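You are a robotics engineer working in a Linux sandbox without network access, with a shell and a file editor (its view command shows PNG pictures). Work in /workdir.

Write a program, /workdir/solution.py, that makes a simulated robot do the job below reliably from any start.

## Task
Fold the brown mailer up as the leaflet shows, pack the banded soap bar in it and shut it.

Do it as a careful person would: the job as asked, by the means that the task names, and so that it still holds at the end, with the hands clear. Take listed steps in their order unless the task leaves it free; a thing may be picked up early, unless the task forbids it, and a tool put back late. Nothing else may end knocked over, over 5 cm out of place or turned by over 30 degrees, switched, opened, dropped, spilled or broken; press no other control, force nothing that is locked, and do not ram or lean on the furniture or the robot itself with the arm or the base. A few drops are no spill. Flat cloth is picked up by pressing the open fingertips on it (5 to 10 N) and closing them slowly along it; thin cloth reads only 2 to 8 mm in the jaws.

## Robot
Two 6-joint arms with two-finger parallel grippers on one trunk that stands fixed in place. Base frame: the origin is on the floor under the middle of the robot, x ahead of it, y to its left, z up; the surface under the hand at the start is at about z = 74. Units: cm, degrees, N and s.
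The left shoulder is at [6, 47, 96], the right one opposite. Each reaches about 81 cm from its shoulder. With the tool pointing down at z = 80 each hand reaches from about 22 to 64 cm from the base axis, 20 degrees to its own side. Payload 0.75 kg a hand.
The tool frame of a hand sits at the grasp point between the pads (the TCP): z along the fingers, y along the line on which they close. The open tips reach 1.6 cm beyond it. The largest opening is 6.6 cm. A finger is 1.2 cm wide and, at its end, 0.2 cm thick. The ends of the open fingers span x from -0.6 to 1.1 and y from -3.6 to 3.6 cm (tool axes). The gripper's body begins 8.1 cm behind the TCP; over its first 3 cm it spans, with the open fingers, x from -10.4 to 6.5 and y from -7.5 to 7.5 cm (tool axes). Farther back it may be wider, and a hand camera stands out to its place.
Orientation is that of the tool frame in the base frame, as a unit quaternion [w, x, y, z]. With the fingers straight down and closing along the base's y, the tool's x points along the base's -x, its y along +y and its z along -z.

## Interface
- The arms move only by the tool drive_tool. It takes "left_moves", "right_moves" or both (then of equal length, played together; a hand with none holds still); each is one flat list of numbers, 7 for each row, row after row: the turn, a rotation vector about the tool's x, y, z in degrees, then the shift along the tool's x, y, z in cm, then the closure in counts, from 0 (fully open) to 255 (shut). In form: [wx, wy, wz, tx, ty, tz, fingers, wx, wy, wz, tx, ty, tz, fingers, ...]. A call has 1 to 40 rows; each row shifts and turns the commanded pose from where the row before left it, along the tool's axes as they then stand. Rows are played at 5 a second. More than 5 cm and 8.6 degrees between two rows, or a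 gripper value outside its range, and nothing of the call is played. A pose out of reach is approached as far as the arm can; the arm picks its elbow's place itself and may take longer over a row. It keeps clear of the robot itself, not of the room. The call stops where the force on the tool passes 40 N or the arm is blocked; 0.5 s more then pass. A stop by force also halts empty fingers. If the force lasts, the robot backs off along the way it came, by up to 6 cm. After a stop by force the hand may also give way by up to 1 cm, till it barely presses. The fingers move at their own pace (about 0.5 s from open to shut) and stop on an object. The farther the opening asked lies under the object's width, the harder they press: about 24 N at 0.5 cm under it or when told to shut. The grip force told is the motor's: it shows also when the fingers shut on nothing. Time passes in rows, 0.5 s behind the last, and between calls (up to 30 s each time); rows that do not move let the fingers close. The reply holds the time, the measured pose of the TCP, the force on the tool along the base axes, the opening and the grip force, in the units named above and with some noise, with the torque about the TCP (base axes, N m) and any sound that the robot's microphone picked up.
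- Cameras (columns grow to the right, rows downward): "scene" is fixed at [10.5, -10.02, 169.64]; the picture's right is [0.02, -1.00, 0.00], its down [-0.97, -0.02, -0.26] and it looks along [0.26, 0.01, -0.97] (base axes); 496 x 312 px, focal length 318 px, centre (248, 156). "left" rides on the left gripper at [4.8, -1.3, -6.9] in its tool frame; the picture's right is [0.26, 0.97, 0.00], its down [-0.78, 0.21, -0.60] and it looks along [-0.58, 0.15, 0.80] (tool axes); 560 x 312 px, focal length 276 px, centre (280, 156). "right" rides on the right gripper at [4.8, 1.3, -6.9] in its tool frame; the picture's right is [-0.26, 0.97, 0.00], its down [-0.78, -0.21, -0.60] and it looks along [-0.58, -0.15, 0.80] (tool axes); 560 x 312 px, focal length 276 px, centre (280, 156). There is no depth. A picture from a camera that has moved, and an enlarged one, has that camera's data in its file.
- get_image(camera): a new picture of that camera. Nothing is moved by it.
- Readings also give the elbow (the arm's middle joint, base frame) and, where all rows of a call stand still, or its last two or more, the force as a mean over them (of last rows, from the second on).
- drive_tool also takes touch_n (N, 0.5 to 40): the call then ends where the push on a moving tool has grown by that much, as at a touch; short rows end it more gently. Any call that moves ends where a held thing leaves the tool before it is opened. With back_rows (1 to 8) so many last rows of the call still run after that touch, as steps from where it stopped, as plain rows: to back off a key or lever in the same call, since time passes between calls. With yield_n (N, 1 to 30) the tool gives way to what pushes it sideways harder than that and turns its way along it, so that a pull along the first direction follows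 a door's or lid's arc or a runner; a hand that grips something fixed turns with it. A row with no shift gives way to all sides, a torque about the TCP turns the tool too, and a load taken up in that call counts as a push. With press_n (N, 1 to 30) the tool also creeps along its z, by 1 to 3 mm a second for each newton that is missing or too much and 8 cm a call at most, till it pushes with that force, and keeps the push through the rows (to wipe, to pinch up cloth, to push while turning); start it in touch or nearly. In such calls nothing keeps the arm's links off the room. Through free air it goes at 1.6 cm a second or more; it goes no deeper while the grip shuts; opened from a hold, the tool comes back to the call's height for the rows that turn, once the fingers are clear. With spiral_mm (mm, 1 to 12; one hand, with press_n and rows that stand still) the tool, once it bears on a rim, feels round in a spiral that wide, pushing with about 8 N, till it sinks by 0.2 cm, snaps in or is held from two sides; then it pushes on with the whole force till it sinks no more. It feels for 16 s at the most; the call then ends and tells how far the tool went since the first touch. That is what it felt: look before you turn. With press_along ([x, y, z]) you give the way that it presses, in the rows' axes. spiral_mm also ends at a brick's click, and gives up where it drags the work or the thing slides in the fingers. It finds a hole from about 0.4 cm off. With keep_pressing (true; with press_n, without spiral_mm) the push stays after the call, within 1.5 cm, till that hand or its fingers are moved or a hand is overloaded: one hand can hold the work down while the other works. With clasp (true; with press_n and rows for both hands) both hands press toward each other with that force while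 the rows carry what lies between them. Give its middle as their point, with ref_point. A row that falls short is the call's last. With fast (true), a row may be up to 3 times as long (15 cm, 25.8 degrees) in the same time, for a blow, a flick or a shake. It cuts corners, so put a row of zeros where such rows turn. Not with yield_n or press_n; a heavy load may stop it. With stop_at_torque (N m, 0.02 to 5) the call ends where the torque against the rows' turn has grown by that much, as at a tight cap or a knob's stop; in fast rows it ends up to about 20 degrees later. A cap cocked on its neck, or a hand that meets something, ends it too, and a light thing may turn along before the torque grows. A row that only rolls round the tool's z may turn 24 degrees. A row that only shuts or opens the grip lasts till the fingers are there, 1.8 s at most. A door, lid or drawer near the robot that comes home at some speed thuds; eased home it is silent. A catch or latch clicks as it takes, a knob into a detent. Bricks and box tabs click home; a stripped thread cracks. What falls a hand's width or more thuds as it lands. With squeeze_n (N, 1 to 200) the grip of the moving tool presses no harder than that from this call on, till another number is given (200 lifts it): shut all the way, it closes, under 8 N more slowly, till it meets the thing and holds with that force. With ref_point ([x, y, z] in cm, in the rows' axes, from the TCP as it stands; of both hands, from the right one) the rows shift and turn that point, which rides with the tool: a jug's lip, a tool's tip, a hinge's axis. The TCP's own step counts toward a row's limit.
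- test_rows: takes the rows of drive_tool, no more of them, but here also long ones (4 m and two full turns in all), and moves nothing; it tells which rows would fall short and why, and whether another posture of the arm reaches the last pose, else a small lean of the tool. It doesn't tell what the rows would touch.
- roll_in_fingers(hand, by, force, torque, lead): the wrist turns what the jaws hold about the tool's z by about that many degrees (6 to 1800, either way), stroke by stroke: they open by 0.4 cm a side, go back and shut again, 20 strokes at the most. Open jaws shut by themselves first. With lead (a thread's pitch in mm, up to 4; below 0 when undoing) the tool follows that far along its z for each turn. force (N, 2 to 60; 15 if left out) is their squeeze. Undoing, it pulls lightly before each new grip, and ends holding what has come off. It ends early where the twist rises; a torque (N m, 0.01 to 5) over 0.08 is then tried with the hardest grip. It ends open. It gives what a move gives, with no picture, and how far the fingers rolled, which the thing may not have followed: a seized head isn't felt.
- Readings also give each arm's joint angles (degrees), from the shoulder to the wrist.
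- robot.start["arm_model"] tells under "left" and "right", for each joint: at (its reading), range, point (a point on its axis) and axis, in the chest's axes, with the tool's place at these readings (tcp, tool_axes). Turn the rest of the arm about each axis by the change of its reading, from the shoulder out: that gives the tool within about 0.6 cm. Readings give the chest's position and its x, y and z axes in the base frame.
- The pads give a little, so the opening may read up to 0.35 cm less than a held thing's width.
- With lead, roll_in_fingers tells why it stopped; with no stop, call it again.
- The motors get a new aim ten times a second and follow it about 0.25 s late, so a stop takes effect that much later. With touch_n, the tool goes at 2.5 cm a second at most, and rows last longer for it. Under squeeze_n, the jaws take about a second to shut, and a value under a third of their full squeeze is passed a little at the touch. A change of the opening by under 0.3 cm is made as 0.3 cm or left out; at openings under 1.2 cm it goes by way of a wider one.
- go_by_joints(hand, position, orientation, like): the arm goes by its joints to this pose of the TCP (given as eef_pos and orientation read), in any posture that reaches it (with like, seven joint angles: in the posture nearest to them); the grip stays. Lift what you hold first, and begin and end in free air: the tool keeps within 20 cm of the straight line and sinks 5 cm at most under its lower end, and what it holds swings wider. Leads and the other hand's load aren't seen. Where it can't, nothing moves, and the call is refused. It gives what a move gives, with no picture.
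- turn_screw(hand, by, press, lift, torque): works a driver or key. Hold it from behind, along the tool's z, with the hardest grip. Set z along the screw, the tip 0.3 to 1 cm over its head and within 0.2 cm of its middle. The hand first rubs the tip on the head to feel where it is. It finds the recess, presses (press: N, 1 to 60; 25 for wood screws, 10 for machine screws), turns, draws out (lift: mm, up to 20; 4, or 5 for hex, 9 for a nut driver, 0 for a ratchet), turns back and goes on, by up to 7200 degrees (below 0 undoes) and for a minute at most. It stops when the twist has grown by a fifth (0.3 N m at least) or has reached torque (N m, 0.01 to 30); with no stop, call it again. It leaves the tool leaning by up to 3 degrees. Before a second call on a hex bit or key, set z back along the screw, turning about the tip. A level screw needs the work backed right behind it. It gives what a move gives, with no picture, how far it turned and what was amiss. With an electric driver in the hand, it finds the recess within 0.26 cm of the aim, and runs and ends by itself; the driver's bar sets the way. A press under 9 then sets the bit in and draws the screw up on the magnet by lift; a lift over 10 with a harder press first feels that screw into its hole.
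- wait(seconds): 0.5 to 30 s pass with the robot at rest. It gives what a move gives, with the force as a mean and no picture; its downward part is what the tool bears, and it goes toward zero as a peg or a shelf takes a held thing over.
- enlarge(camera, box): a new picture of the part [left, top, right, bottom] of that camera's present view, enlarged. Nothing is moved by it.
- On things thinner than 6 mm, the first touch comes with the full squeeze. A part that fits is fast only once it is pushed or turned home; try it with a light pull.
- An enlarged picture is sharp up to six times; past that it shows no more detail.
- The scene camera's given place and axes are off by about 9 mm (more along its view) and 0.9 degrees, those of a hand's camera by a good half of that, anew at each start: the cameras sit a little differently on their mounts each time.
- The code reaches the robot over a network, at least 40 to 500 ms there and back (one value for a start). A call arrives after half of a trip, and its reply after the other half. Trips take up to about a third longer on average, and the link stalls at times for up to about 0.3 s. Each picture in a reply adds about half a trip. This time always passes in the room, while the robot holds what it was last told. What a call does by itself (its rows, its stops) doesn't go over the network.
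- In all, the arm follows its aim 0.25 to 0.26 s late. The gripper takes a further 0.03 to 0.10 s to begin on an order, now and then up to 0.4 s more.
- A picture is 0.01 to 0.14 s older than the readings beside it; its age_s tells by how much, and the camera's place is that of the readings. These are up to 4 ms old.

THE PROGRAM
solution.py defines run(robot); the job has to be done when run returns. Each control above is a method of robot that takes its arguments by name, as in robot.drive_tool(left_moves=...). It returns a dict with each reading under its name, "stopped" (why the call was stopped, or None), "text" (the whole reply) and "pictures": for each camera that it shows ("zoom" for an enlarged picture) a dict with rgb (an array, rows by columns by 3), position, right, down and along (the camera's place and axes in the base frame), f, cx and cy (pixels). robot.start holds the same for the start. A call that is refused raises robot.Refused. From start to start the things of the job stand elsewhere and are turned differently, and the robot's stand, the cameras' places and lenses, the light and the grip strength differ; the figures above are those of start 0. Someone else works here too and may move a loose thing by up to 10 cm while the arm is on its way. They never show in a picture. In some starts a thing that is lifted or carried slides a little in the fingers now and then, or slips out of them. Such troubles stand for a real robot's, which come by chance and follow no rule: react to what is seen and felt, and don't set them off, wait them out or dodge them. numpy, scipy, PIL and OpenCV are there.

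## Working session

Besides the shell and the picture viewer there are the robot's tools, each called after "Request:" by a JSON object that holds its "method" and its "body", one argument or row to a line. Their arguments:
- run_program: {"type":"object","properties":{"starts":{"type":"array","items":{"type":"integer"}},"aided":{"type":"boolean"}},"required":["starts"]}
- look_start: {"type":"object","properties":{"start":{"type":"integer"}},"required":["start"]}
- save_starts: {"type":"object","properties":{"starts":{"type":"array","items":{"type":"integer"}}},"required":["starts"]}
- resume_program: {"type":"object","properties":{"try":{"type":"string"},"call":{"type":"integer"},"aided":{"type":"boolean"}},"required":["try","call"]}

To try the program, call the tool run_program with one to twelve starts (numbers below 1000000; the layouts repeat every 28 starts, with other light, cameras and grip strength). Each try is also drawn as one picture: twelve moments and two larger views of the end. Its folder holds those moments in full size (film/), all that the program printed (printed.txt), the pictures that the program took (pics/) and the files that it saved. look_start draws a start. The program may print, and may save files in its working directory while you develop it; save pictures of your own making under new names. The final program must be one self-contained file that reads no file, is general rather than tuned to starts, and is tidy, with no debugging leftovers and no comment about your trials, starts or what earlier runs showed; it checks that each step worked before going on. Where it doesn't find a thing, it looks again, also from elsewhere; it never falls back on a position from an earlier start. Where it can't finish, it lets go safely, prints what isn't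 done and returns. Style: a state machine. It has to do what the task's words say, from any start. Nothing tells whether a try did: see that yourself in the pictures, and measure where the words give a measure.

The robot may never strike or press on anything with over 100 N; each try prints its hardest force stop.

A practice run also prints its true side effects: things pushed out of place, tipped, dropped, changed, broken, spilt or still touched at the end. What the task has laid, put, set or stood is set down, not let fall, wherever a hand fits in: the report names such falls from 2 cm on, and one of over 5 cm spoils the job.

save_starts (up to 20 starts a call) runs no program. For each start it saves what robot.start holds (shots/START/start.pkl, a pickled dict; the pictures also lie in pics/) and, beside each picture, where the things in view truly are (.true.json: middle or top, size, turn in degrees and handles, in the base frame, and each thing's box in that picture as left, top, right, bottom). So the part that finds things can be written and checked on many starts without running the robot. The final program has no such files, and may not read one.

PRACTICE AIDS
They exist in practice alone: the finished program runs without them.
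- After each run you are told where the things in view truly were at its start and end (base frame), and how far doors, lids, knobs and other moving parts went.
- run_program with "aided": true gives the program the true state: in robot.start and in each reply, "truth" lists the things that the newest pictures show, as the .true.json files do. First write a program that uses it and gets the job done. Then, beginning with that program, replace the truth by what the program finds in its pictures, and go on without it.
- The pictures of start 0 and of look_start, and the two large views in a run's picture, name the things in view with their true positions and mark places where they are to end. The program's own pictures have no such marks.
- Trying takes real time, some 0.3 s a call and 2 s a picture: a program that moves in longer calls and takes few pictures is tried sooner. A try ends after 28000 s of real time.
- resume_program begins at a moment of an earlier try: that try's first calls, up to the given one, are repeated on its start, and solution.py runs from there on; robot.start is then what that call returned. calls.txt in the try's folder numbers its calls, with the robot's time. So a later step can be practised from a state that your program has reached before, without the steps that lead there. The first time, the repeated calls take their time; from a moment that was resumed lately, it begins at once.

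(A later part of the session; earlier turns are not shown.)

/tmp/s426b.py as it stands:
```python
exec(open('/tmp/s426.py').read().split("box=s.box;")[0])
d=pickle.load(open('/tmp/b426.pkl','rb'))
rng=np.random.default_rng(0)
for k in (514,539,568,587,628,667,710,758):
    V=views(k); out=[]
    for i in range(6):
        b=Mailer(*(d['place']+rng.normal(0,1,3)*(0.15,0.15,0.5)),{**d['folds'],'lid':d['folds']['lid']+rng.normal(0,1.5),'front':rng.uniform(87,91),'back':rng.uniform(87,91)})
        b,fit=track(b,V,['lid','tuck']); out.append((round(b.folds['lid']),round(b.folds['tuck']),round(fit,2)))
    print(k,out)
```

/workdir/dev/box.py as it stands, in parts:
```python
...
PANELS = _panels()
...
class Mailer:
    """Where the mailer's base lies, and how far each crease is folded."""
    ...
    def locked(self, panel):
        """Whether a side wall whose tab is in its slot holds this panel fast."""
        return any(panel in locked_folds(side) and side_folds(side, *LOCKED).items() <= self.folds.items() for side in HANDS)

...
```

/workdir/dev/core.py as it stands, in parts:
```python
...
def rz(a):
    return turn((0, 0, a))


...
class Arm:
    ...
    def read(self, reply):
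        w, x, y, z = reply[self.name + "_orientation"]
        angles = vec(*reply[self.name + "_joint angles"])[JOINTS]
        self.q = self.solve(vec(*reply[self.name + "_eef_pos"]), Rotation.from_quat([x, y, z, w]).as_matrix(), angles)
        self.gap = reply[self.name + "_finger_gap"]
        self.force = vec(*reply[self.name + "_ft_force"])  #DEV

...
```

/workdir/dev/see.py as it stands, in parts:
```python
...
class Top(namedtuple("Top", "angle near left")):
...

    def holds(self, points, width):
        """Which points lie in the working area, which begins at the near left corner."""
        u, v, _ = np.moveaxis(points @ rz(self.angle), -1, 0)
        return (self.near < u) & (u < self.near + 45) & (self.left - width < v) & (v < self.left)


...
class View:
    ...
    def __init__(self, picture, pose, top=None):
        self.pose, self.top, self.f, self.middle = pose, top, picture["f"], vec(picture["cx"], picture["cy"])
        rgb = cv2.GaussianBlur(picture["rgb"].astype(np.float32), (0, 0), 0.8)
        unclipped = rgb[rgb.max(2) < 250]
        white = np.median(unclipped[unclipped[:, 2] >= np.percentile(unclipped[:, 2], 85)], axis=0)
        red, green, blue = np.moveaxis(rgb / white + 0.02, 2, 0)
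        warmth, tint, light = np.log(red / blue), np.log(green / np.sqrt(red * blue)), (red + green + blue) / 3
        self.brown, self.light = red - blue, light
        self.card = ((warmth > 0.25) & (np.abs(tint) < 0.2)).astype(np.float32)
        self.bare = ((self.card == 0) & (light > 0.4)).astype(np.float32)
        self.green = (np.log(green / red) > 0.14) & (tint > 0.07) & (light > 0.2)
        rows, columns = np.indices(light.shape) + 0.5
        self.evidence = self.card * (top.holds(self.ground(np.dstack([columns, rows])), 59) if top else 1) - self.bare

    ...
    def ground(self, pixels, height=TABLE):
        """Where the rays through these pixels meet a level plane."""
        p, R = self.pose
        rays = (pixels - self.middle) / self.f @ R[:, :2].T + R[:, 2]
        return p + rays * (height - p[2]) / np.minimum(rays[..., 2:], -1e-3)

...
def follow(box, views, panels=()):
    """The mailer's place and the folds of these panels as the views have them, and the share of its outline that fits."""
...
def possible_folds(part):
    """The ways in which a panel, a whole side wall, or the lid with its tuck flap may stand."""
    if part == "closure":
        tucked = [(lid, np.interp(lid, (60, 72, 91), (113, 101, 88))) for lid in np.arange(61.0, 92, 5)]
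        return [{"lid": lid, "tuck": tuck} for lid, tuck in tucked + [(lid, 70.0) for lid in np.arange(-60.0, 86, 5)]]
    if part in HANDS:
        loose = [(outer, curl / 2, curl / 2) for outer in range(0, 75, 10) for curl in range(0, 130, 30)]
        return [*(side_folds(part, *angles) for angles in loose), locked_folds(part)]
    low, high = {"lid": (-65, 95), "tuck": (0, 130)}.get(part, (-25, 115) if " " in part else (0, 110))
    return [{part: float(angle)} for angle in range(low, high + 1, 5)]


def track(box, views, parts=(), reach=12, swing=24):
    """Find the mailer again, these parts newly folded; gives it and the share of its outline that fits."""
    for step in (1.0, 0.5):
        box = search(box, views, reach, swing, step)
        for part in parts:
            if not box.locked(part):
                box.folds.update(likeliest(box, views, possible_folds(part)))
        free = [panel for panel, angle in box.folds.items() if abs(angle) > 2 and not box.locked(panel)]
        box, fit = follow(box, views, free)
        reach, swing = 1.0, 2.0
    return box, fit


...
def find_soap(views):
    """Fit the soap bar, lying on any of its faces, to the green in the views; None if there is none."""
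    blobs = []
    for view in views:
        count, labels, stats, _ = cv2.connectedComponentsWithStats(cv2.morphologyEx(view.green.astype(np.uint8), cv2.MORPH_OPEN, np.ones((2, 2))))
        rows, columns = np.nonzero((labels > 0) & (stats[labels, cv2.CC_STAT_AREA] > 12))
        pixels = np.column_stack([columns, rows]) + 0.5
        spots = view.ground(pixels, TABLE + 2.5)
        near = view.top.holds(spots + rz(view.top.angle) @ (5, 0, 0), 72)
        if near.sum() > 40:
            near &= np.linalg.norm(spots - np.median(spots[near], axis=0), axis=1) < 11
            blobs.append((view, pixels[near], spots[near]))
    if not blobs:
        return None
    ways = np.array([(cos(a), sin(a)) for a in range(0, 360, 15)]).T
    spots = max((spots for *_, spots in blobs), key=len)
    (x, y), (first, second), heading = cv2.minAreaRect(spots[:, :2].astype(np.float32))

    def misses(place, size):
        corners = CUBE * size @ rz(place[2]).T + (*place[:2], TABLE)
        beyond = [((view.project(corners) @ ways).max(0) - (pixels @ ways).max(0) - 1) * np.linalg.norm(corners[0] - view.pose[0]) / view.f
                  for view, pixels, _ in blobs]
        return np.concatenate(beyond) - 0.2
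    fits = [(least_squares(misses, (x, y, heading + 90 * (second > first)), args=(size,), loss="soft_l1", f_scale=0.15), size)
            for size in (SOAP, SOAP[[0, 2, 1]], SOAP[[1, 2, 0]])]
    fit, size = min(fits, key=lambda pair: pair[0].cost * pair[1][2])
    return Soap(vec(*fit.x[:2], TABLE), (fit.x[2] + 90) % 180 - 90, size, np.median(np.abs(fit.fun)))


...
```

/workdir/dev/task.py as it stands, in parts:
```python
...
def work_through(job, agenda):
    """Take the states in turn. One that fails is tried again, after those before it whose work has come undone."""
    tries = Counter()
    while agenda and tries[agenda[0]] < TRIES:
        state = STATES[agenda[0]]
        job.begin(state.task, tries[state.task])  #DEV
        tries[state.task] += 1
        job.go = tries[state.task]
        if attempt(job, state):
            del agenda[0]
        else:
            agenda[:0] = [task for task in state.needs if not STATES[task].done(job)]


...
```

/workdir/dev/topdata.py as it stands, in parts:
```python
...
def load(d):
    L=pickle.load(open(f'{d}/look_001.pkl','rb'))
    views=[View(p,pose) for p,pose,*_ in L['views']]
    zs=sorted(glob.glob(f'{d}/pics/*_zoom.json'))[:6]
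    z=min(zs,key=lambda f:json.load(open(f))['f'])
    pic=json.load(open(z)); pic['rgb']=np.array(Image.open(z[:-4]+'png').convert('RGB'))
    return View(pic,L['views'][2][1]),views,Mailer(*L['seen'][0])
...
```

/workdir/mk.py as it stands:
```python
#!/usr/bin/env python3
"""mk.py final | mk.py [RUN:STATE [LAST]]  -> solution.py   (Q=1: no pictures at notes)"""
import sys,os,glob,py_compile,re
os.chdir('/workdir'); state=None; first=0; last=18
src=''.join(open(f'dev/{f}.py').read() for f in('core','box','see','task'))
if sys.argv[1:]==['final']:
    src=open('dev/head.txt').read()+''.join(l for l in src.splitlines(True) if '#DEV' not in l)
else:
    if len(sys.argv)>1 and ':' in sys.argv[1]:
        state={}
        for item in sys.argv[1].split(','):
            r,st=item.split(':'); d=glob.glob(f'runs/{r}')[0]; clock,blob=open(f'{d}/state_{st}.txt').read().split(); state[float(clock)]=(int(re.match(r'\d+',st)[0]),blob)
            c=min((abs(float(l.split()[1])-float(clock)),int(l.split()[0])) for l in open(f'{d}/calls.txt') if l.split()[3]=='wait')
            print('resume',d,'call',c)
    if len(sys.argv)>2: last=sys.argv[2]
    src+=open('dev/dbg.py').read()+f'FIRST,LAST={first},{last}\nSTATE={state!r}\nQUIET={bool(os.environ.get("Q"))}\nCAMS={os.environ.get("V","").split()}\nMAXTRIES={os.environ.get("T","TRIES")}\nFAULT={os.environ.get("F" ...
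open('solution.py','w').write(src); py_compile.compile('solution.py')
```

```bash
cd /workdir; cat > /tmp/an.py <<'E'
import pickle,collections
R=sum((pickle.load(open(f'/tmp/reg2_{h}.pkl','rb')) for h in(0,1)),[])
print(collections.Counter(r['kind'] for r in R))
print('ok scenario, strays:')
for r in R:
    if r['kind']=='ok' and 'alt' in r: print(r['f'][14:-4],r['p'],*(f'{k} {r[k]:.0f}' for k in('true','exp','est','alt')),f"dfit {r['fit']-r['altfit']:+.3f} darea {r['darea']:+.1f}")
print('undone scenario:')
import numpy as np
for p in sorted({r['p'] for r in R}):
    U=[r for r in R if r['kind']=='undone' and r['p']==p and abs(r['true']-r['exp'])>25]
    good=[r for r in U if abs(r['est']-r['true'])<18]
    A=[r for r in good if 'alt' in r and abs(r['alt']-r['true'])>18]
    if A: print(p,len(U),'right',len(good),'dfit',np.percentile([r['fit']-r['altfit'] for r in A],[0,10,50,100]).round(3),'darea',np.percentile([r['darea'] for r in A],[0,10,50,100]).round(1),'per deg',np.percentile([r['darea']/abs(r['est']-r['exp']) for r in A],[0,10,50]).round(2),'wrong:',[(round(r['true']),round(r['est'])) for r in U if r not in good])
E
python3 /tmp/an.py
```

```text
Counter({'ok': 446, 'undone': 194})
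ok scenario, strays:
120_start99/look_009 left front ear true 87 exp 80 est 99 alt 80 dfit +0.001 darea +1.2
120_start99/look_009 left front ear true 87 exp 79 est 99 alt 80 dfit +0.001 darea +1.0
132_start214/look_009 right front ear true 83 exp 81 est 31 alt 81 dfit -0.006 darea +0.2
137_start218/look_017 left wing true 55 exp 53 est 87 alt 54 dfit +0.003 darea +1.1
137_start337/look_009 right front ear true 85 exp 77 est 90 alt 80 dfit +0.000 darea +0.9
137_start337/look_017 left wing true 54 exp 54 est 89 alt 55 dfit -0.006 darea +0.2
137_start337/look_017 right wing true 55 exp 53 est 75 alt 56 dfit -0.063 darea -4.4
137_start344/look_009 right front ear true 84 exp 83 est 30 alt 82 dfit -0.012 darea +1.7
137_start344/look_009 right front ear true 84 exp 84 est 30 alt 84 dfit -0.010 darea +1.9
137_start369/look_019 left wing true 94 exp 92 est 58 alt 97 dfit -0.004 darea -0.6
138_start307/look_018 right wing true 52 exp 55 est 93 alt 50 dfit -0.050 darea -2.1
138_start307/look_018 right wing true 52 exp 51 est 79 alt 50 dfit -0.051 darea -2.5
138_start335/look_018 right wing true 52 exp 55 est 95 alt 55 dfit -0.010 darea +2.7
138_start335/look_018 right wing true 52 exp 55 est 78 alt 55 dfit -0.009 darea +0.1
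120_start58/look_009 right front ear true 84 exp 81 est 95 alt 82 dfit -0.002 darea +0.5
120_start63/look_009 right front ear true 84 exp 83 est 95 alt 85 dfit -0.001 darea +0.5
120_start76/look_009 right front ear true 82 exp 83 est 98 alt 84 dfit -0.003 darea +0.6
120_start81/look_009 right front ear true 85 exp 83 est 103 alt 86 dfit -0.010 darea -0.0
120_start81/look_009 right front ear true 85 exp 81 est 93 alt 84 dfit -0.003 darea +0.2
137_start362/look_008 left front ear true 84 exp 83 est 23 alt 82 dfit -0.003 darea +1.3
138_start307/look_008 left front ear true 84 exp 82 est 116 alt 84 dfit -0.011 darea +0.0
138_start307/look_008 left front ear true 84 exp 79 est 93 alt 81 dfit -0.003 darea +0.6
138_start323/look_008 left front ear true 85 exp 83 est 26 alt 82 dfit -0.004 darea -0.8
undone scenario:
left front ear 31 right 28 dfit [0.025 0.033 0.042 0.07 ] darea [ 1.3  3.6  6.  16.4] per deg [0.02 0.04 0.07] wrong: [(-1, 83), (-1, 82), (-1, 82)]
left wing 61 right 57 dfit [0.011 0.017 0.067 0.115] darea [-1.3  2.9 42.6 72.5] per deg [-0.03  0.09  0.81] wrong: [(56, 83), (55, 81), (55, 83), (56, 103)]
right front ear 31 right 12 dfit [0.002 0.005 0.022 0.061] darea [ 0.2  0.6  3.  14.9] per deg [0.   0.01 0.04] wrong: [(-1, 79), (-1, 83), (-1, 85), (-1, 85), (-1, 74), (0, 78), (-1, 80), (-1, 85), (-1, 85), (-1, 80), (-1, 85), (-1, 79), (-1, 80), (-1, 84), (-1, 85), (-1, 85), (-1, 85), (-1, 85), (0, 85)]
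right wing 61 right 57 dfit [0.038 0.048 0.073 0.143] darea [ 1.6  3.8 39.1 82.8] per deg [0.04 0.09 0.71] wrong: [(52, 93), (55, 75), (52, 79), (52, 78)]
tuck 10 right 10 dfit [0.029 0.03  0.119 0.13 ] darea [17.7 19.7 74.8 95.6] per deg [0.27 0.32 1.16] wrong: []
```

```bash
cd /workdir; cp dev/see.py old/see_151.py; cp dev/task.py old/task_151.py; grep -ho "miss=[0-9.]*" runs/1[2-5]*/out.txt | cut -c6-9 | sort | uniq -c | tr '\n' ' '; python3 - <<'E'
import re
p='/workdir/dev/see.py'; s=open(p).read()
def rep(a,b):
    global s
    assert s.count(a)==1,a
    s=s.replace(a,b)
rep('''    def holds(self, points, width):
        """Which points lie in the working area, which begins at the near left corner."""
        u, v, _ = np.moveaxis(points @ rz(self.angle), -1, 0)
        return (self.near < u) & (u < self.near + 45) & (self.left - width < v) & (v < self.left)
''','''    def holds(self, points, width, least, most):
        """Which points lie within `width` of the left edge, and between these depths from the near edge."""
        u, v, _ = np.moveaxis(points @ rz(self.angle), -1, 0)
        return (self.near + least < u) & (u < self.near + most) & (self.left - width < v) & (v < self.left)
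''')
rep("top.holds(self.ground(np.dstack([columns, rows])), 59)","top.holds(self.ground(np.dstack([columns, rows])), 59, 0, 45)")
rep("view.top.holds(spots + rz(view.top.angle) @ (5, 0, 0), 72)","view.top.holds(spots, 76, -7, 62)")
rep('"tuck": (0, 130)}','"tuck": (0, 75)}')
rep('''    """Find the mailer again, these parts newly folded; gives it and the share of its outline that fits."""
    for step in (1.0, 0.5):
''','''    """Find the mailer again, these parts newly folded; gives it and the share of its outline that fits."""
    def refined(guess):
        return follow(guess, views, [panel for panel, angle in guess.folds.items() if abs(angle) > 2 and not guess.locked(panel)])
    expected = {part: box.folds[part] for part in parts if part in PANELS}
    for step in (1.0, 0.5):
''')
rep('''        free = [panel for panel, angle in box.folds.items() if abs(angle) > 2 and not box.locked(panel)]
        box, fit = follow(box, views, free)
        reach, swing = 1.0, 2.0
''','''        box, fit = refined(box)
        reach, swing = 1.0, 2.0
    for panel, angle in expected.items():        # a surprising fold has to suit the outline better than the expected one
        if abs(box.folds[panel] - angle) > 12 and not box.locked(panel):
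            rival, rival_fit = refined(Mailer(*box.place, {**box.folds, panel: angle}))
            if rival_fit > fit - 0.004:
                box, fit = rival, rival_fit
''')
open(p,'w').write(s)
E
grep -n "holds(" dev/*.py; python3 /tmp/s426b.py | tail -8; python3 dev/rebuild.py 151_start422 613 615 617 | sed -n 5,7p; sed -n 425,500p runs/151_start422/calls.txt | awk '{printf "%s %s %s | ", $1,$2,$4}'
```

```text
      1 0.03       4 0.05       7 0.06      10 0.07       8 0.08      11 0.09       4 0.10       5 0.11       5 0.12       5 0.13       1 0.14       3 0.15       1 0.16       2 0.17       3 0.18       2 0.19       1 0.24       2 0.26       1 0.29       1 0.30       2 0.36       1 0.48       1 0.50       2 0.51       1 0.52       1 0.53       1 0.55       2 0.56       1 0.57       1 0.58       1 0.60       1 0.64       1 0.69       1 0.71       1 0.72       2 0.80       1 0.81       2 0.83       1 0.90       1 0.93       1 0.97       1 1.05       1 1.06       1 1.14       1 1.19       1 1.29       1 1.31       2 1.40       1 1.41       1 1.42       2 1.43       1 1.50       1 1.51       1 1.66       1 1.68       1 1.69       1 1.85       1 1.99       1 3.40 dev/see.py:14:    def holds(self, points, width, least, most):
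dev/see.py:56:        self.evidence = self.card * (top.holds(self.ground(np.dstack([columns, rows])), 59, 0, 45) if top else 1) - self.bare
dev/see.py:261:        near = view.top.holds(spots, 76, -7, 62)
514 [(-44, 67, 0.97), (-37, 68, 0.92), (-42, 67, 0.97), (-42, 67, 0.97), (-42, 67, 0.97), (-39, 67, 0.97)]
539 [(-40, 67, 0.91), (-41, 67, 0.92), (-38, 68, 0.88), (-37, 67, 0.87), (-42, 67, 0.91), (-44, 67, 0.91)]
568 [(-41, 68, 0.96), (-42, 68, 0.95), (-44, 68, 0.94), (-43, 67, 0.94), (-43, 68, 0.95), (-41, 67, 0.93)]
587 [(-42, 67, 0.94), (-41, 67, 0.92), (-40, 68, 0.91), (-40, 67, 0.93), (-42, 67, 0.93), (-39, 68, 0.9)]
628 [(-39, 67, 0.89), (-44, 67, 0.92), (-44, 67, 0.92), (-41, 67, 0.92), (-43, 67, 0.92), (-39, 67, 0.88)]
667 [(-42, 67, 0.92), (-44, 67, 0.91), (-40, 67, 0.91), (-45, 67, 0.93), (-38, 68, 0.88), (-45, 67, 0.93)]
710 [(-42, 67, 0.93), (-42, 67, 0.93), (-42, 67, 0.93), (-45, 67, 0.93), (-41, 67, 0.93), (-45, 67, 0.91)]
758 [(-44, 67, 0.93), (-41, 67, 0.91), (-45, 67, 0.93), (-42, 67, 0.94), (-41, 67, 0.92), (-41, 67, 0.92)]
613 [18.13 14.93 95.95  6.09 61.04 13.85] [ 47.37 -32.06  92.9 ] [ 0.1   0.1  -0.99] Soap(centre=array([ 56.96, -31.82,  74.  ]), yaw=4.823217534217207, size=array([10.5,  5.1,  3. ]), miss=0.09858286712600328)
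615 [18.13 17.12 92.62  6.04 62.09 13.89] [ 48.58 -31.67  92.92] [ 0.1   0.1  -0.99] Soap(centre=array([ 56.92, -31.84,  74.  ]), yaw=5.033246141848423, size=array([10.5,  5.1,  3. ]), miss=0.09899703989599604)
617 [18.15 17.17 92.58  5.5  61.83 14.52] [ 48.73 -31.79  92.9 ] [ 0.1   0.09 -0.99] Soap(centre=array([ 56.95, -31.82,  74.  ]), yaw=5.093617667178009, size=array([10.5,  5.1,  3. ]), miss=0.09813386163936855)
425 881.9 drive_tool | 426 883.7 drive_tool | 427 886.3 drive_tool | 428 889.4 drive_tool | 429 890.2 go_by_joints | 430 891.0 go_by_joints | 431 892.2 drive_tool | 432 892.3 get_image | 433 892.5 get_image | 434 892.6 enlarge | 435 893.9 enlarge | 436 897.2 drive_tool | 437 897.3 get_image | 438 898.6 drive_tool | 439 898.7 get_image | 440 900.0 drive_tool | 441 900.1 get_image | 442 901.4 drive_tool | 443 901.5 get_image | 444 902.8 drive_tool | 445 902.9 get_image | 446 904.4 drive_tool | 447 904.4 get_image | 448 905.7 drive_tool | 449 907.3 drive_tool | 450 909.9 drive_tool | 451 911.5 drive_tool | 452 914.1 drive_tool | 453 917.4 drive_tool | 454 918.1 go_by_joints | 455 919.0 go_by_joints | 456 920.2 drive_tool | 457 920.2 get_image | 458 920.4 get_image | 459 920.6 enlarge | 460 921.9 enlarge | 461 925.1 drive_tool | 462 925.2 get_image | 463 926.5 drive_tool | 464 926.6 get_image | 465 927.9 drive_tool | 466 928.0 get_image | 467 929.3 drive_tool | 468 929.4 get_image | 469 930.7 drive_tool | 470 930.8 get_image | 471 932.1 drive_tool | 472 932.2 get_image | 473 933.5 drive_tool | 474 935.1 drive_tool | 475 936.7 drive_tool | 476 939.3 drive_tool | 477 942.5 drive_tool | 478 943.3 go_by_joints | 479 944.1 go_by_joints | 480 945.3 drive_tool | 481 945.4 get_image | 482 945.6 get_image | 483 945.8 enlarge | 484 947.0 enlarge | 485 950.3 drive_tool |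 486 950.4 get_image | 487 951.7 drive_tool | 488 951.8 get_image | 489 953.1 drive_tool | 490 953.2 get_image | 491 954.5 drive_tool | 492 954.6 get_image | 493 955.9 drive_tool | 494 956.0 get_image | 495 957.3 drive_tool | 496 957.4 get_image | 497 958.7 drive_tool | 498 960.3 drive_tool | 499 961.9 drive_tool | 500 964.5 drive_tool | 
```

```bash
cd /workdir; python3 - <<'E'
p='/workdir/dev/task.py'; s=open(p).read()
a='''        else:
            agenda[:0] = [task'''
assert s.count(a)==1
s=s.replace(a,'''        else:
            print(f"{state.task}: not yet done")
            agenda[:0] = [task''')
open(p,'w').write(s)
E
./mk.py final; grep -c "DEV\|self.say\|self.note" solution.py; cp solution.py final_152.py; diff final_151.py solution.py
```

```text
0
536,537c536,537
<     def holds(self, points, width):
<         """Which points lie in the working area, which begins at the near left corner."""
---
>     def holds(self, points, width, least, most):
>         """Which points lie within `width` of the left edge, and between these depths from the near edge."""
539c539
<         return (self.near < u) & (u < self.near + 45) & (self.left - width < v) & (v < self.left)
---
>         return (self.near + least < u) & (u < self.near + most) & (self.left - width < v) & (v < self.left)
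578c578
<         self.evidence = self.card * (top.holds(self.ground(np.dstack([columns, rows])), 59) if top else 1) - self.bare
---
>         self.evidence = self.card * (top.holds(self.ground(np.dstack([columns, rows])), 59, 0, 45) if top else 1) - self.bare
728c728
<     low, high = {"lid": (-65, 95), "tuck": (0, 130)}.get(part, (-25, 115) if " " in part else (0, 110))
---
>     low, high = {"lid": (-65, 95), "tuck": (0, 75)}.get(part, (-25, 115) if " " in part else (0, 110))
733a734,736
>     def refined(guess):
>         return follow(guess, views, [panel for panel, angle in guess.folds.items() if abs(angle) > 2 and not guess.locked(panel)])
>     expected = {part: box.folds[part] for part in parts if part in PANELS}
739,740c742
<         free = [panel for panel, angle in box.folds.items() if abs(angle) > 2 and not box.locked(panel)]
<         box, fit = follow(box, views, free)
---
>         box, fit = refined(box)
741a744,748
>     for panel, angle in expected.items():        # a surprising fold has to suit the outline better than the expected one
>         if abs(box.folds[panel] - angle) > 12 and not box.locked(panel):
>             rival, rival_fit = refined(Mailer(*box.place, {**box.folds, panel: angle}))
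>             if rival_fit > fit - 0.004:
>                 box, fit = rival, rival_fit
776c783
<         near = view.top.holds(spots + rz(view.top.angle) @ (5, 0, 0), 72)
---
>         near = view.top.holds(spots, 76, -7, 62)
1811a1819
>             print(f"{state.task}: not yet done")
```

Request:
{"method": "run_program", "body": {
  "starts": [422,426,435]
}}

```text
start 422: the program ran to its end; ended at 1276 s after 646 calls; force stops 0; side effects: none; picture: runs/153_start422/film.png
truly, at the start (base frame, cm): brown mailer middle [31.6, -8.0, 74.1], turned -67.0 degrees; banded soap bar middle [47.4, -28.9, 75.5], turned 5.0 degrees; brown mailer inside top [32.0, -7.9, 74.3], turned -67.0 degrees; brown mailer left back ear middle [34.5, 4.9, 74.1], turned to 0.0 degrees (shut 90.0, open 0.0); brown mailer left outer wall middle [27.0, 2.6, 74.1], turned to -0.0 degrees (shut 90.0, open 0.0); brown mailer left lid wing middle [42.2, 7.1, 74.1], turned to 0.0 degrees (shut 90.0, open 0.0); brown mailer left wall top middle [25.8, 5.4, 74.1], turned to -0.0 degrees (shut 90.0, open 0.0); brown mailer back wall middle [38.9, -4.9, 74.1], turned to -0.0 degrees (shut 90.0, open 0.0); brown mailer left inner wall middle [24.6, 8.2, 74.1], turned to -0.0 degrees (shut 90.0, open 0.0); brown mailer lid middle [46.0, -1.8, 74.1], turned to -0.0 degrees (shut 90.0, open 0.0); guest soap middle [38.8, -37.0, 76.7], turned -88.0 degrees; guest soap middle [44.8, -37.0, 76.7], turned -93.0 degrees; brown mailer left front ear middle [20.2, -1.3, 74.1], turned to -0.0 degrees (shut 90.0, open 0.0); guest soap middle [32.8, -37.0, 76.7], turned -92.0 degrees; brown mailer front wall middle [24.4, -11.2, 74.1], turned to 0.0 degrees (shut 90.0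, open 0.0); brown mailer tuck flap middle [52.7, 1.1, 74.1], turned to -0.0 degrees (shut 90.0, open 0.0)
truly, at the end (base frame, cm): guest soap middle [32.8, -37.0, 76.7], turned -92.0 degrees; guest soap middle [26.8, -37.0, 76.7], turned -87.0 degrees; guest soap middle [38.8, -37.0, 76.7], turned -88.0 degrees; guest soap middle [44.8, -37.0, 76.7], turned -93.0 degrees; brown mailer right wall top middle [32.5, -11.8, 79.7], turned to 80.4 degrees (shut 90.0, open 0.0); brown mailer right outer wall middle [32.5, -12.2, 76.9], turned to 89.6 degrees (shut 90.0, open 0.0); brown mailer right inner wall middle [32.5, -11.5, 77.1], turned to 98.7 degrees (shut 90.0, open 0.0); brown mailer right lid wing middle [32.5, -10.9, 77.4], turned to 94.3 degrees (shut 90.0, open 0.0); brown mailer left wall top middle [32.4, 5.2, 79.7], turned to 80.3 degrees (shut 90.0, open 0.0); brown mailer left outer wall middle [32.4, 5.5, 76.9], turned to 89.6 degrees (shut 90.0, open 0.0); brown mailer left inner wall middle [32.4, 4.8, 77.1], turned to 98.9 degrees (shut 90.0, open 0.0); brown mailer lid middle [32.5, -3.3, 79.4], turned to 91.3 degrees (shut 90.0, open 0.0); brown mailer tuck flap middle [27.5, -3.3, 76.8], turned to 88.2 degrees (shut 90.0, open 0.0); brown mailer front wall middle [27.2, -3.4, 76.9], turned to 89.1 degrees (shut 90.0, open 0.0); brown mailer back wall middle [37.5, -3.3, 76.9], turned to 91.4 degrees (shut 90.0, open 0.0); washcloth middle [34.1, -57.7, 76.0], its own corners [[35.4, -57.5, 74.5], [42.9, -65.9, 74.5], [22.1, -57.0, 74.5], [34.6, -43.8, 74.6]], 40% lying open
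truly, parts that move: brown mailer left back ear turns from 90 (shut) to 0 (open) degrees: 0 at the start, -27.8 to 138.7 on the way, 89.5 at the end; brown mailer left outer wall turns from 90 (shut) to 0 (open) degrees: -0 at the start, -0 to 90.5 on the way, 89.6 at the end; brown mailer left lid wing turns from 90 (shut) to 0 (open) degrees: 0 at the start, -0.9 to 162.7 on the way, 93.6 at the end; brown mailer left wall top turns from 90 (shut) to 0 (open) degrees: -0 at the start, -0 to 96.8 on the way, 80.3 at the end; brown mailer back wall turns from 90 (shut) to 0 (open) degrees: -0 at the start, -0 to 148 on the way, 91.4 at the end; brown mailer left inner wall turns from 90 (shut) to 0 (open) degrees: -0 at the start, -0 to 111.2 on the way, 98.9 at the end; brown mailer lid turns from 90 (shut) to 0 (open) degrees: -0 at the start, -75.5 to 91.3 on the way, 91.3 at the end; brown mailer left front ear turns from 90 (shut) to 0 (open) degrees: -0 at the start, -9.3 to 149.5 on the way, 89.4 at the end
lift the front wall: not yet done
the soap bar is packed and the mailer is shut

start 426: the program ran to its end; ended at 1448 s after 621 calls; force stops 0; side effects: none; picture: runs/153_start426/film.png
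truly, at the start (base frame, cm): brown mailer middle [36.9, -3.6, 74.1], turned -101.0 degrees; banded soap bar middle [39.4, -32.4, 75.5], turned 11.0 degrees; brown mailer inside top [37.2, -3.7, 74.3], turned -101.0 degrees; guest soap middle [38.8, -42.0, 76.7], turned -88.0 degrees; guest soap middle [44.8, -42.0, 76.7], turned -93.0 degrees; guest soap middle [32.8, -42.0, 76.7], turned -92.0 degrees; guest soap middle [26.8, -42.0, 76.7], turned -87.0 degrees; brown mailer right inner wall middle [33.4, -20.9, 74.1], turned to -0.0 degrees (shut 90.0, open 0.0); brown mailer left front ear middle [31.3, 8.4, 74.1], turned to -0.0 degrees (shut 90.0, open 0.0); brown mailer front wall middle [29.1, -2.1, 74.1], turned to 0.0 degrees (shut 90.0, open 0.0); brown mailer right wall top middle [34.0, -18.0, 74.1], turned to -0.0 degrees (shut 90.0, open 0.0); brown mailer left outer wall middle [39.1, 7.8, 74.1], turned to -0.0 degrees (shut 90.0, open 0.0); brown mailer right back ear middle [42.4, -15.6, 74.1], turned to 0.0 degrees (shut 90.0, open 0.0); brown mailer left wall top middle [39.7, 10.8, 74.1], turned to -0.0 degrees (shut 90.0, open 0.0); brown mailer right lid wing middle [50.3, -16.2, 74.1], turned to 0.0 degrees (shut 90.0, open 0.0); washcloth middle [34.1, -62.7, 76.0], its own corners [[35.4, -62.5, 74.5], [42.9, -70.9, 74.5], [22.1, -62.0, 74.5], [34.6, -48.8, 74.6]], 40% lying open
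truly, at the end (base frame, cm): guest soap middle [32.8, -42.0, 76.7], turned -92.0 degrees; guest soap middle [26.8, -42.0, 76.7], turned -87.0 degrees; guest soap middle [38.8, -42.0, 76.7], turned -88.0 degrees; brown mailer right wall top middle [33.0, -16.0, 79.7], turned to 80.8 degrees (shut 90.0, open 0.0); guest soap middle [44.8, -42.0, 76.7], turned -93.0 degrees; brown mailer right outer wall middle [33.0, -16.3, 76.9], turned to 89.6 degrees (shut 90.0, open 0.0); brown mailer right inner wall middle [32.9, -15.6, 77.1], turned to 98.4 degrees (shut 90.0, open 0.0); brown mailer right lid wing middle [33.0, -15.0, 77.4], turned to 93.7 degrees (shut 90.0, open 0.0); brown mailer left wall top middle [32.7, 1.1, 79.7], turned to 82.5 degrees (shut 90.0, open 0.0); brown mailer left outer wall middle [32.7, 1.4, 76.9], turned to 89.5 degrees (shut 90.0, open 0.0); brown mailer lid middle [32.8, -7.5, 79.4], turned to 91.3 degrees (shut 90.0, open 0.0); brown mailer left inner wall middle [32.7, 0.7, 77.1], turned to 96.7 degrees (shut 90.0, open 0.0); brown mailer tuck flap middle [27.9, -7.5, 76.8], turned to 88.3 degrees (shut 90.0, open 0.0); brown mailer front wall middle [27.6, -7.5, 76.9], turned to 89.1 degrees (shut 90.0, open 0.0); brown mailer back wall middle [37.9, -7.4, 76.9], turned to 91.4 degrees (shut 90.0, open 0.0); washcloth middle [34.1, -62.7, 76.0], its own corners [[35.4, -62.5, 74.5], [42.9, -70.9, 74.5], [22.1, -62.0, 74.5], [34.6, -48.8, 74.6]], 40% lying open
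truly, parts that move: brown mailer right inner wall turns from 90 (shut) to 0 (open) degrees: -0 at the start, -0 to 109.8 on the way, 98.4 at the end; brown mailer left front ear turns from 90 (shut) to 0 (open) degrees: -0 at the start, -10.9 to 151 on the way, 89.4 at the end; brown mailer front wall turns from 90 (shut) to 0 (open) degrees: 0 at the start, 0 to 140 on the way, 89.1 at the end; brown mailer right wall top turns from 90 (shut) to 0 (open) degrees: -0 at the start, -0.3 to 98.3 on the way, 80.8 at the end; brown mailer left outer wall turns from 90 (shut) to 0 (open) degrees: -0 at the start, -0 to 90.5 on the way, 89.5 at the end; brown mailer right back ear turns from 90 (shut) to 0 (open) degrees: 0 at the start, -30.5 to 142.5 on the way, 89.5 at the end; brown mailer left wall top turns from 90 (shut) to 0 (open) degrees: -0 at the start, -0.1 to 98.1 on the way, 82.5 at the end; brown mailer right lid wing turns from 90 (shut) to 0 (open) degrees: 0 at the start, -0.9 to 162.6 on the way, 93.7 at the end
lift the front wall: not yet done
raise the left wall: not yet done
the soap bar is packed and the mailer is shut

start 435: the program ran to its end; ended at 1143 s after 559 calls; force stops 0; side effects: none; picture: runs/153_start435/film.png
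truly, at the start (base frame, cm): brown mailer middle [42.1, 7.3, 74.1], turned -63.0 degrees; banded soap bar middle [62.3, -13.3, 75.5], turned 25.0 degrees; brown mailer inside top [42.5, 7.5, 74.3], turned -63.0 degrees; brown mailer left wall top middle [35.5, 20.4, 74.1], turned to -0.0 degrees (shut 90.0, open 0.0); brown mailer left outer wall middle [36.9, 17.7, 74.1], turned to -0.0 degrees (shut 90.0, open 0.0); brown mailer left inner wall middle [34.1, 23.1, 74.1], turned to -0.0 degrees (shut 90.0, open 0.0); brown mailer left front ear middle [30.4, 13.4, 74.1], turned to -0.0 degrees (shut 90.0, open 0.0); brown mailer left back ear middle [44.2, 20.4, 74.1], turned to 0.0 degrees (shut 90.0, open 0.0); brown mailer right front ear middle [40.1, -5.8, 74.1], turned to -0.0 degrees (shut 90.0, open 0.0); brown mailer left lid wing middle [51.7, 23.1, 74.1], turned to 0.0 degrees (shut 90.0, open 0.0); brown mailer front wall middle [35.1, 3.8, 74.1], turned to 0.0 degrees (shut 90.0, open 0.0); brown mailer back wall middle [49.2, 10.9, 74.1], turned to -0.0 degrees (shut 90.0, open 0.0); brown mailer right wall top middle [48.8, -5.8, 74.1], turned to -0.0 degrees (shut 90.0, open 0.0); brown mailer right outer wall middle [47.4, -3.0, 74.1], turned to -0.0 degrees (shut 90.0, open 0.0); brown mailer right inner wall middle [50.2, -8.4, 74.1], turned to -0.0 degrees (shut 90.0, open 0.0); brown mailer lid middle [56.1, 14.4, 74.1], turned to -0.0 degrees (shut 90.0, open 0.0)
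truly, at the end (base frame, cm): brown mailer right wall top middle [34.6, -0.4, 79.7], turned to 80.4 degrees (shut 90.0, open 0.0); brown mailer left wall top middle [37.9, 16.3, 79.7], turned to 79.8 degrees (shut 90.0, open 0.0); brown mailer right outer wall middle [34.6, -0.8, 76.9], turned to 89.6 degrees (shut 90.0, open 0.0); brown mailer left outer wall middle [38.0, 16.6, 76.9], turned to 89.6 degrees (shut 90.0, open 0.0); brown mailer right inner wall middle [34.7, -0.1, 77.1], turned to 98.7 degrees (shut 90.0, open 0.0); brown mailer right lid wing middle [34.8, 0.4, 77.4], turned to 90.7 degrees (shut 90.0, open 0.0); brown mailer left inner wall middle [37.8, 15.9, 77.1], turned to 99.3 degrees (shut 90.0, open 0.0); brown mailer lid middle [36.3, 7.9, 79.4], turned to 91.3 degrees (shut 90.0, open 0.0); brown mailer back wall middle [41.2, 6.9, 76.9], turned to 91.3 degrees (shut 90.0, open 0.0); brown mailer front wall middle [31.2, 8.9, 76.9], turned to 89.1 degrees (shut 90.0, open 0.0); brown mailer tuck flap middle [31.5, 8.9, 76.8], turned to 88.2 degrees (shut 90.0, open 0.0); guest soap middle [66.3, -21.4, 76.7], turned -42.0 degrees; guest soap middle [70.6, -17.1, 76.7], turned -47.0 degrees; guest soap middle [74.8, -12.9, 76.7], turned -43.0 degrees; mailer leaflet middle [80.4, 32.0, 87.3], turned -42.0 degrees
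truly, parts that move: brown mailer left wall top turns from 90 (shut) to 0 (open) degrees: -0 at the start, -0 to 91.7 on the way, 79.8 at the end; brown mailer left outer wall turns from 90 (shut) to 0 (open) degrees: -0 at the start, -0 to 90.5 on the way, 89.6 at the end; brown mailer left inner wall turns from 90 (shut) to 0 (open) degrees: -0 at the start, -0 to 111.7 on the way, 99.3 at the end; brown mailer left front ear turns from 90 (shut) to 0 (open) degrees: -0 at the start, -11.5 to 150.2 on the way, 89.4 at the end; brown mailer left back ear turns from 90 (shut) to 0 (open) degrees: 0 at the start, -29.9 to 139 on the way, 89.5 at the end; brown mailer right front ear turns from 90 (shut) to 0 (open) degrees: -0 at the start, -11.5 to 149.9 on the way, 89.4 at the end; brown mailer left lid wing turns from 90 (shut) to 0 (open) degrees: 0 at the start, -0.7 to 164.2 on the way, 95 at the end; brown mailer front wall turns from 90 (shut) to 0 (open) degrees: 0 at the start, 0 to 140.3 on the way, 89.1 at the end
the soap bar is packed and the mailer is shut
```

```bash
cd /workdir; Q=1 ./mk.py 151_start422:12 13 | tail -1
```

```text
resume runs/151_start422 call (235.2, 129)
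```

Request:
{"method": "resume_program", "body": {
  "try": "151_start422",
  "call": 456,
  "aided": true
}}

```text
start 422: the program ran to its end; ended at 1033 s after 67 calls; force stops 0; side effects: none; picture: runs/154_start422/film.png
truly, at the start (base frame, cm): brown mailer middle [31.6, -8.0, 74.1], turned -67.0 degrees; banded soap bar middle [47.4, -28.9, 75.5], turned 5.0 degrees; brown mailer inside top [32.0, -7.9, 74.3], turned -67.0 degrees; brown mailer left back ear middle [34.5, 4.9, 74.1], turned to 0.0 degrees (shut 90.0, open 0.0); brown mailer left outer wall middle [27.0, 2.6, 74.1], turned to -0.0 degrees (shut 90.0, open 0.0); brown mailer left lid wing middle [42.2, 7.1, 74.1], turned to 0.0 degrees (shut 90.0, open 0.0); brown mailer left wall top middle [25.8, 5.4, 74.1], turned to -0.0 degrees (shut 90.0, open 0.0); brown mailer back wall middle [38.9, -4.9, 74.1], turned to -0.0 degrees (shut 90.0, open 0.0); brown mailer left inner wall middle [24.6, 8.2, 74.1], turned to -0.0 degrees (shut 90.0, open 0.0); brown mailer lid middle [46.0, -1.8, 74.1], turned to -0.0 degrees (shut 90.0, open 0.0); guest soap middle [38.8, -37.0, 76.7], turned -88.0 degrees; guest soap middle [44.8, -37.0, 76.7], turned -93.0 degrees; brown mailer left front ear middle [20.2, -1.3, 74.1], turned to -0.0 degrees (shut 90.0, open 0.0); guest soap middle [32.8, -37.0, 76.7], turned -92.0 degrees; brown mailer front wall middle [24.4, -11.2, 74.1], turned to 0.0 degrees (shut 90.0, open 0.0); brown mailer tuck flap middle [52.7, 1.1, 74.1], turned to -0.0 degrees (shut 90.0, open 0.0)
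truly, at the end (base frame, cm): brown mailer middle [32.5, -1.9, 74.1], turned -90.0 degrees; banded soap bar middle [32.5, -2.1, 75.8], turned 89.0 degrees; brown mailer inside top [32.9, -1.9, 74.3], turned -90.0 degrees; brown mailer right wall top middle [32.4, -10.4, 79.7], turned to 80.4 degrees (shut 90.0, open 0.0); brown mailer right lid wing middle [41.0, -11.6, 83.4], turned to 1.2 degrees (shut 90.0, open 0.0); brown mailer left wall top middle [32.5, 6.6, 79.7], turned to 80.3 degrees (shut 90.0, open 0.0); brown mailer right outer wall middle [32.4, -10.7, 76.9], turned to 89.6 degrees (shut 90.0, open 0.0); brown mailer right inner wall middle [32.4, -10.0, 77.1], turned to 98.8 degrees (shut 90.0, open 0.0); brown mailer left lid wing middle [41.1, 7.8, 83.3], turned to -0.6 degrees (shut 90.0, open 0.0); brown mailer left outer wall middle [32.5, 7.0, 76.9], turned to 89.6 degrees (shut 90.0, open 0.0); brown mailer tuck flap middle [43.5, -1.9, 89.2], turned to 65.9 degrees (shut 90.0, open 0.0); brown mailer left inner wall middle [32.5, 6.3, 77.1], turned to 98.8 degrees (shut 90.0, open 0.0); brown mailer lid middle [41.0, -1.9, 83.3], turned to -42.4 degrees (shut 90.0, open 0.0); brown mailer front wall middle [27.3, -1.9, 76.9], turned to 89.4 degrees (shut 90.0, open 0.0); guest soap middle [26.8, -37.0, 76.7], turned -87.0 degrees; guest soap middle [32.8, -37.0, 76.7], turned -92.0 degrees
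truly, parts that move: brown mailer left back ear turns from 90 (shut) to 0 (open) degrees: 0 at the start, -25.5 to 138 on the way, 89.4 at the end; brown mailer left outer wall turns from 90 (shut) to 0 (open) degrees: -0 at the start, -0 to 90.5 on the way, 89.6 at the end; brown mailer left lid wing turns from 90 (shut) to 0 (open) degrees: 0 at the start, -0.7 to 0.4 on the way, -0.6 at the end; brown mailer left wall top turns from 90 (shut) to 0 (open) degrees: -0 at the start, -0 to 93.8 on the way, 80.3 at the end; brown mailer back wall turns from 90 (shut) to 0 (open) degrees: -0 at the start, -0 to 147 on the way, 89.6 at the end; brown mailer left inner wall turns from 90 (shut) to 0 (open) degrees: -0 at the start, -0 to 111.3 on the way, 98.8 at the end; brown mailer lid turns from 90 (shut) to 0 (open) degrees: -0 at the start, -74.4 to 16.5 on the way, -42.4 at the end; brown mailer left front ear turns from 90 (shut) to 0 (open) degrees: -0 at the start, -11.2 to 148.1 on the way, 89.4 at the end
```

```bash
cd /workdir; ./mk.py final; cmp solution.py final_152.py && echo same; grep -v "^ *$" runs/154_start422/out.txt | cut -c1-200 | head -24
```

```text
same
[1] look 923s [32.4 -2.3 -0.8] fit 0.95 back=89 front=89 lid=-43 | off [ 0.1 -0.4 -0.8]  
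== 12 pack the soap bar 
   soap [ 56.72 -32.16  74.  ] Soap(centre=array([ 56.97, -31.84,  74.  ]), yaw=4.812021132006834, size=array([10.5,  5.1,  3. ]), miss=0.10459441953837803) (array([ 56.9, -31.2,   4. ]), 75.5, 0)
   gap 5.03
   gap 5.03
   confirm [-0.01  0.07 -0.07] 0.95
   gap 5.03
   gap 5.03
   confirm [ 0.02  0.04 -0.09] 0.78
   gap 5.03
  . down r miss [-0.  -0.1 -0.1] F [-3 -5 -2] gap 5.03
[2] look 974s [32.5 -2.3 -0.8] fit 0.95 back=89 front=89 lid=-43 | off [ 0.2 -0.4 -0.8]  
== 13 fold the tuck flap 
   confirm [-0.01 -0.04  0.04] 0.96
  . twisted r miss [0.1 0.2 0.1] F [ 0  4 -3] gap 0.18
[3] look 1030s [32.7 -2.3 -0.7] fit 0.95 back=89 front=89 lid=-42 tuck=66 | off [ 0.2 -0.4 -0.7]  
RESULT 14 1033s
```

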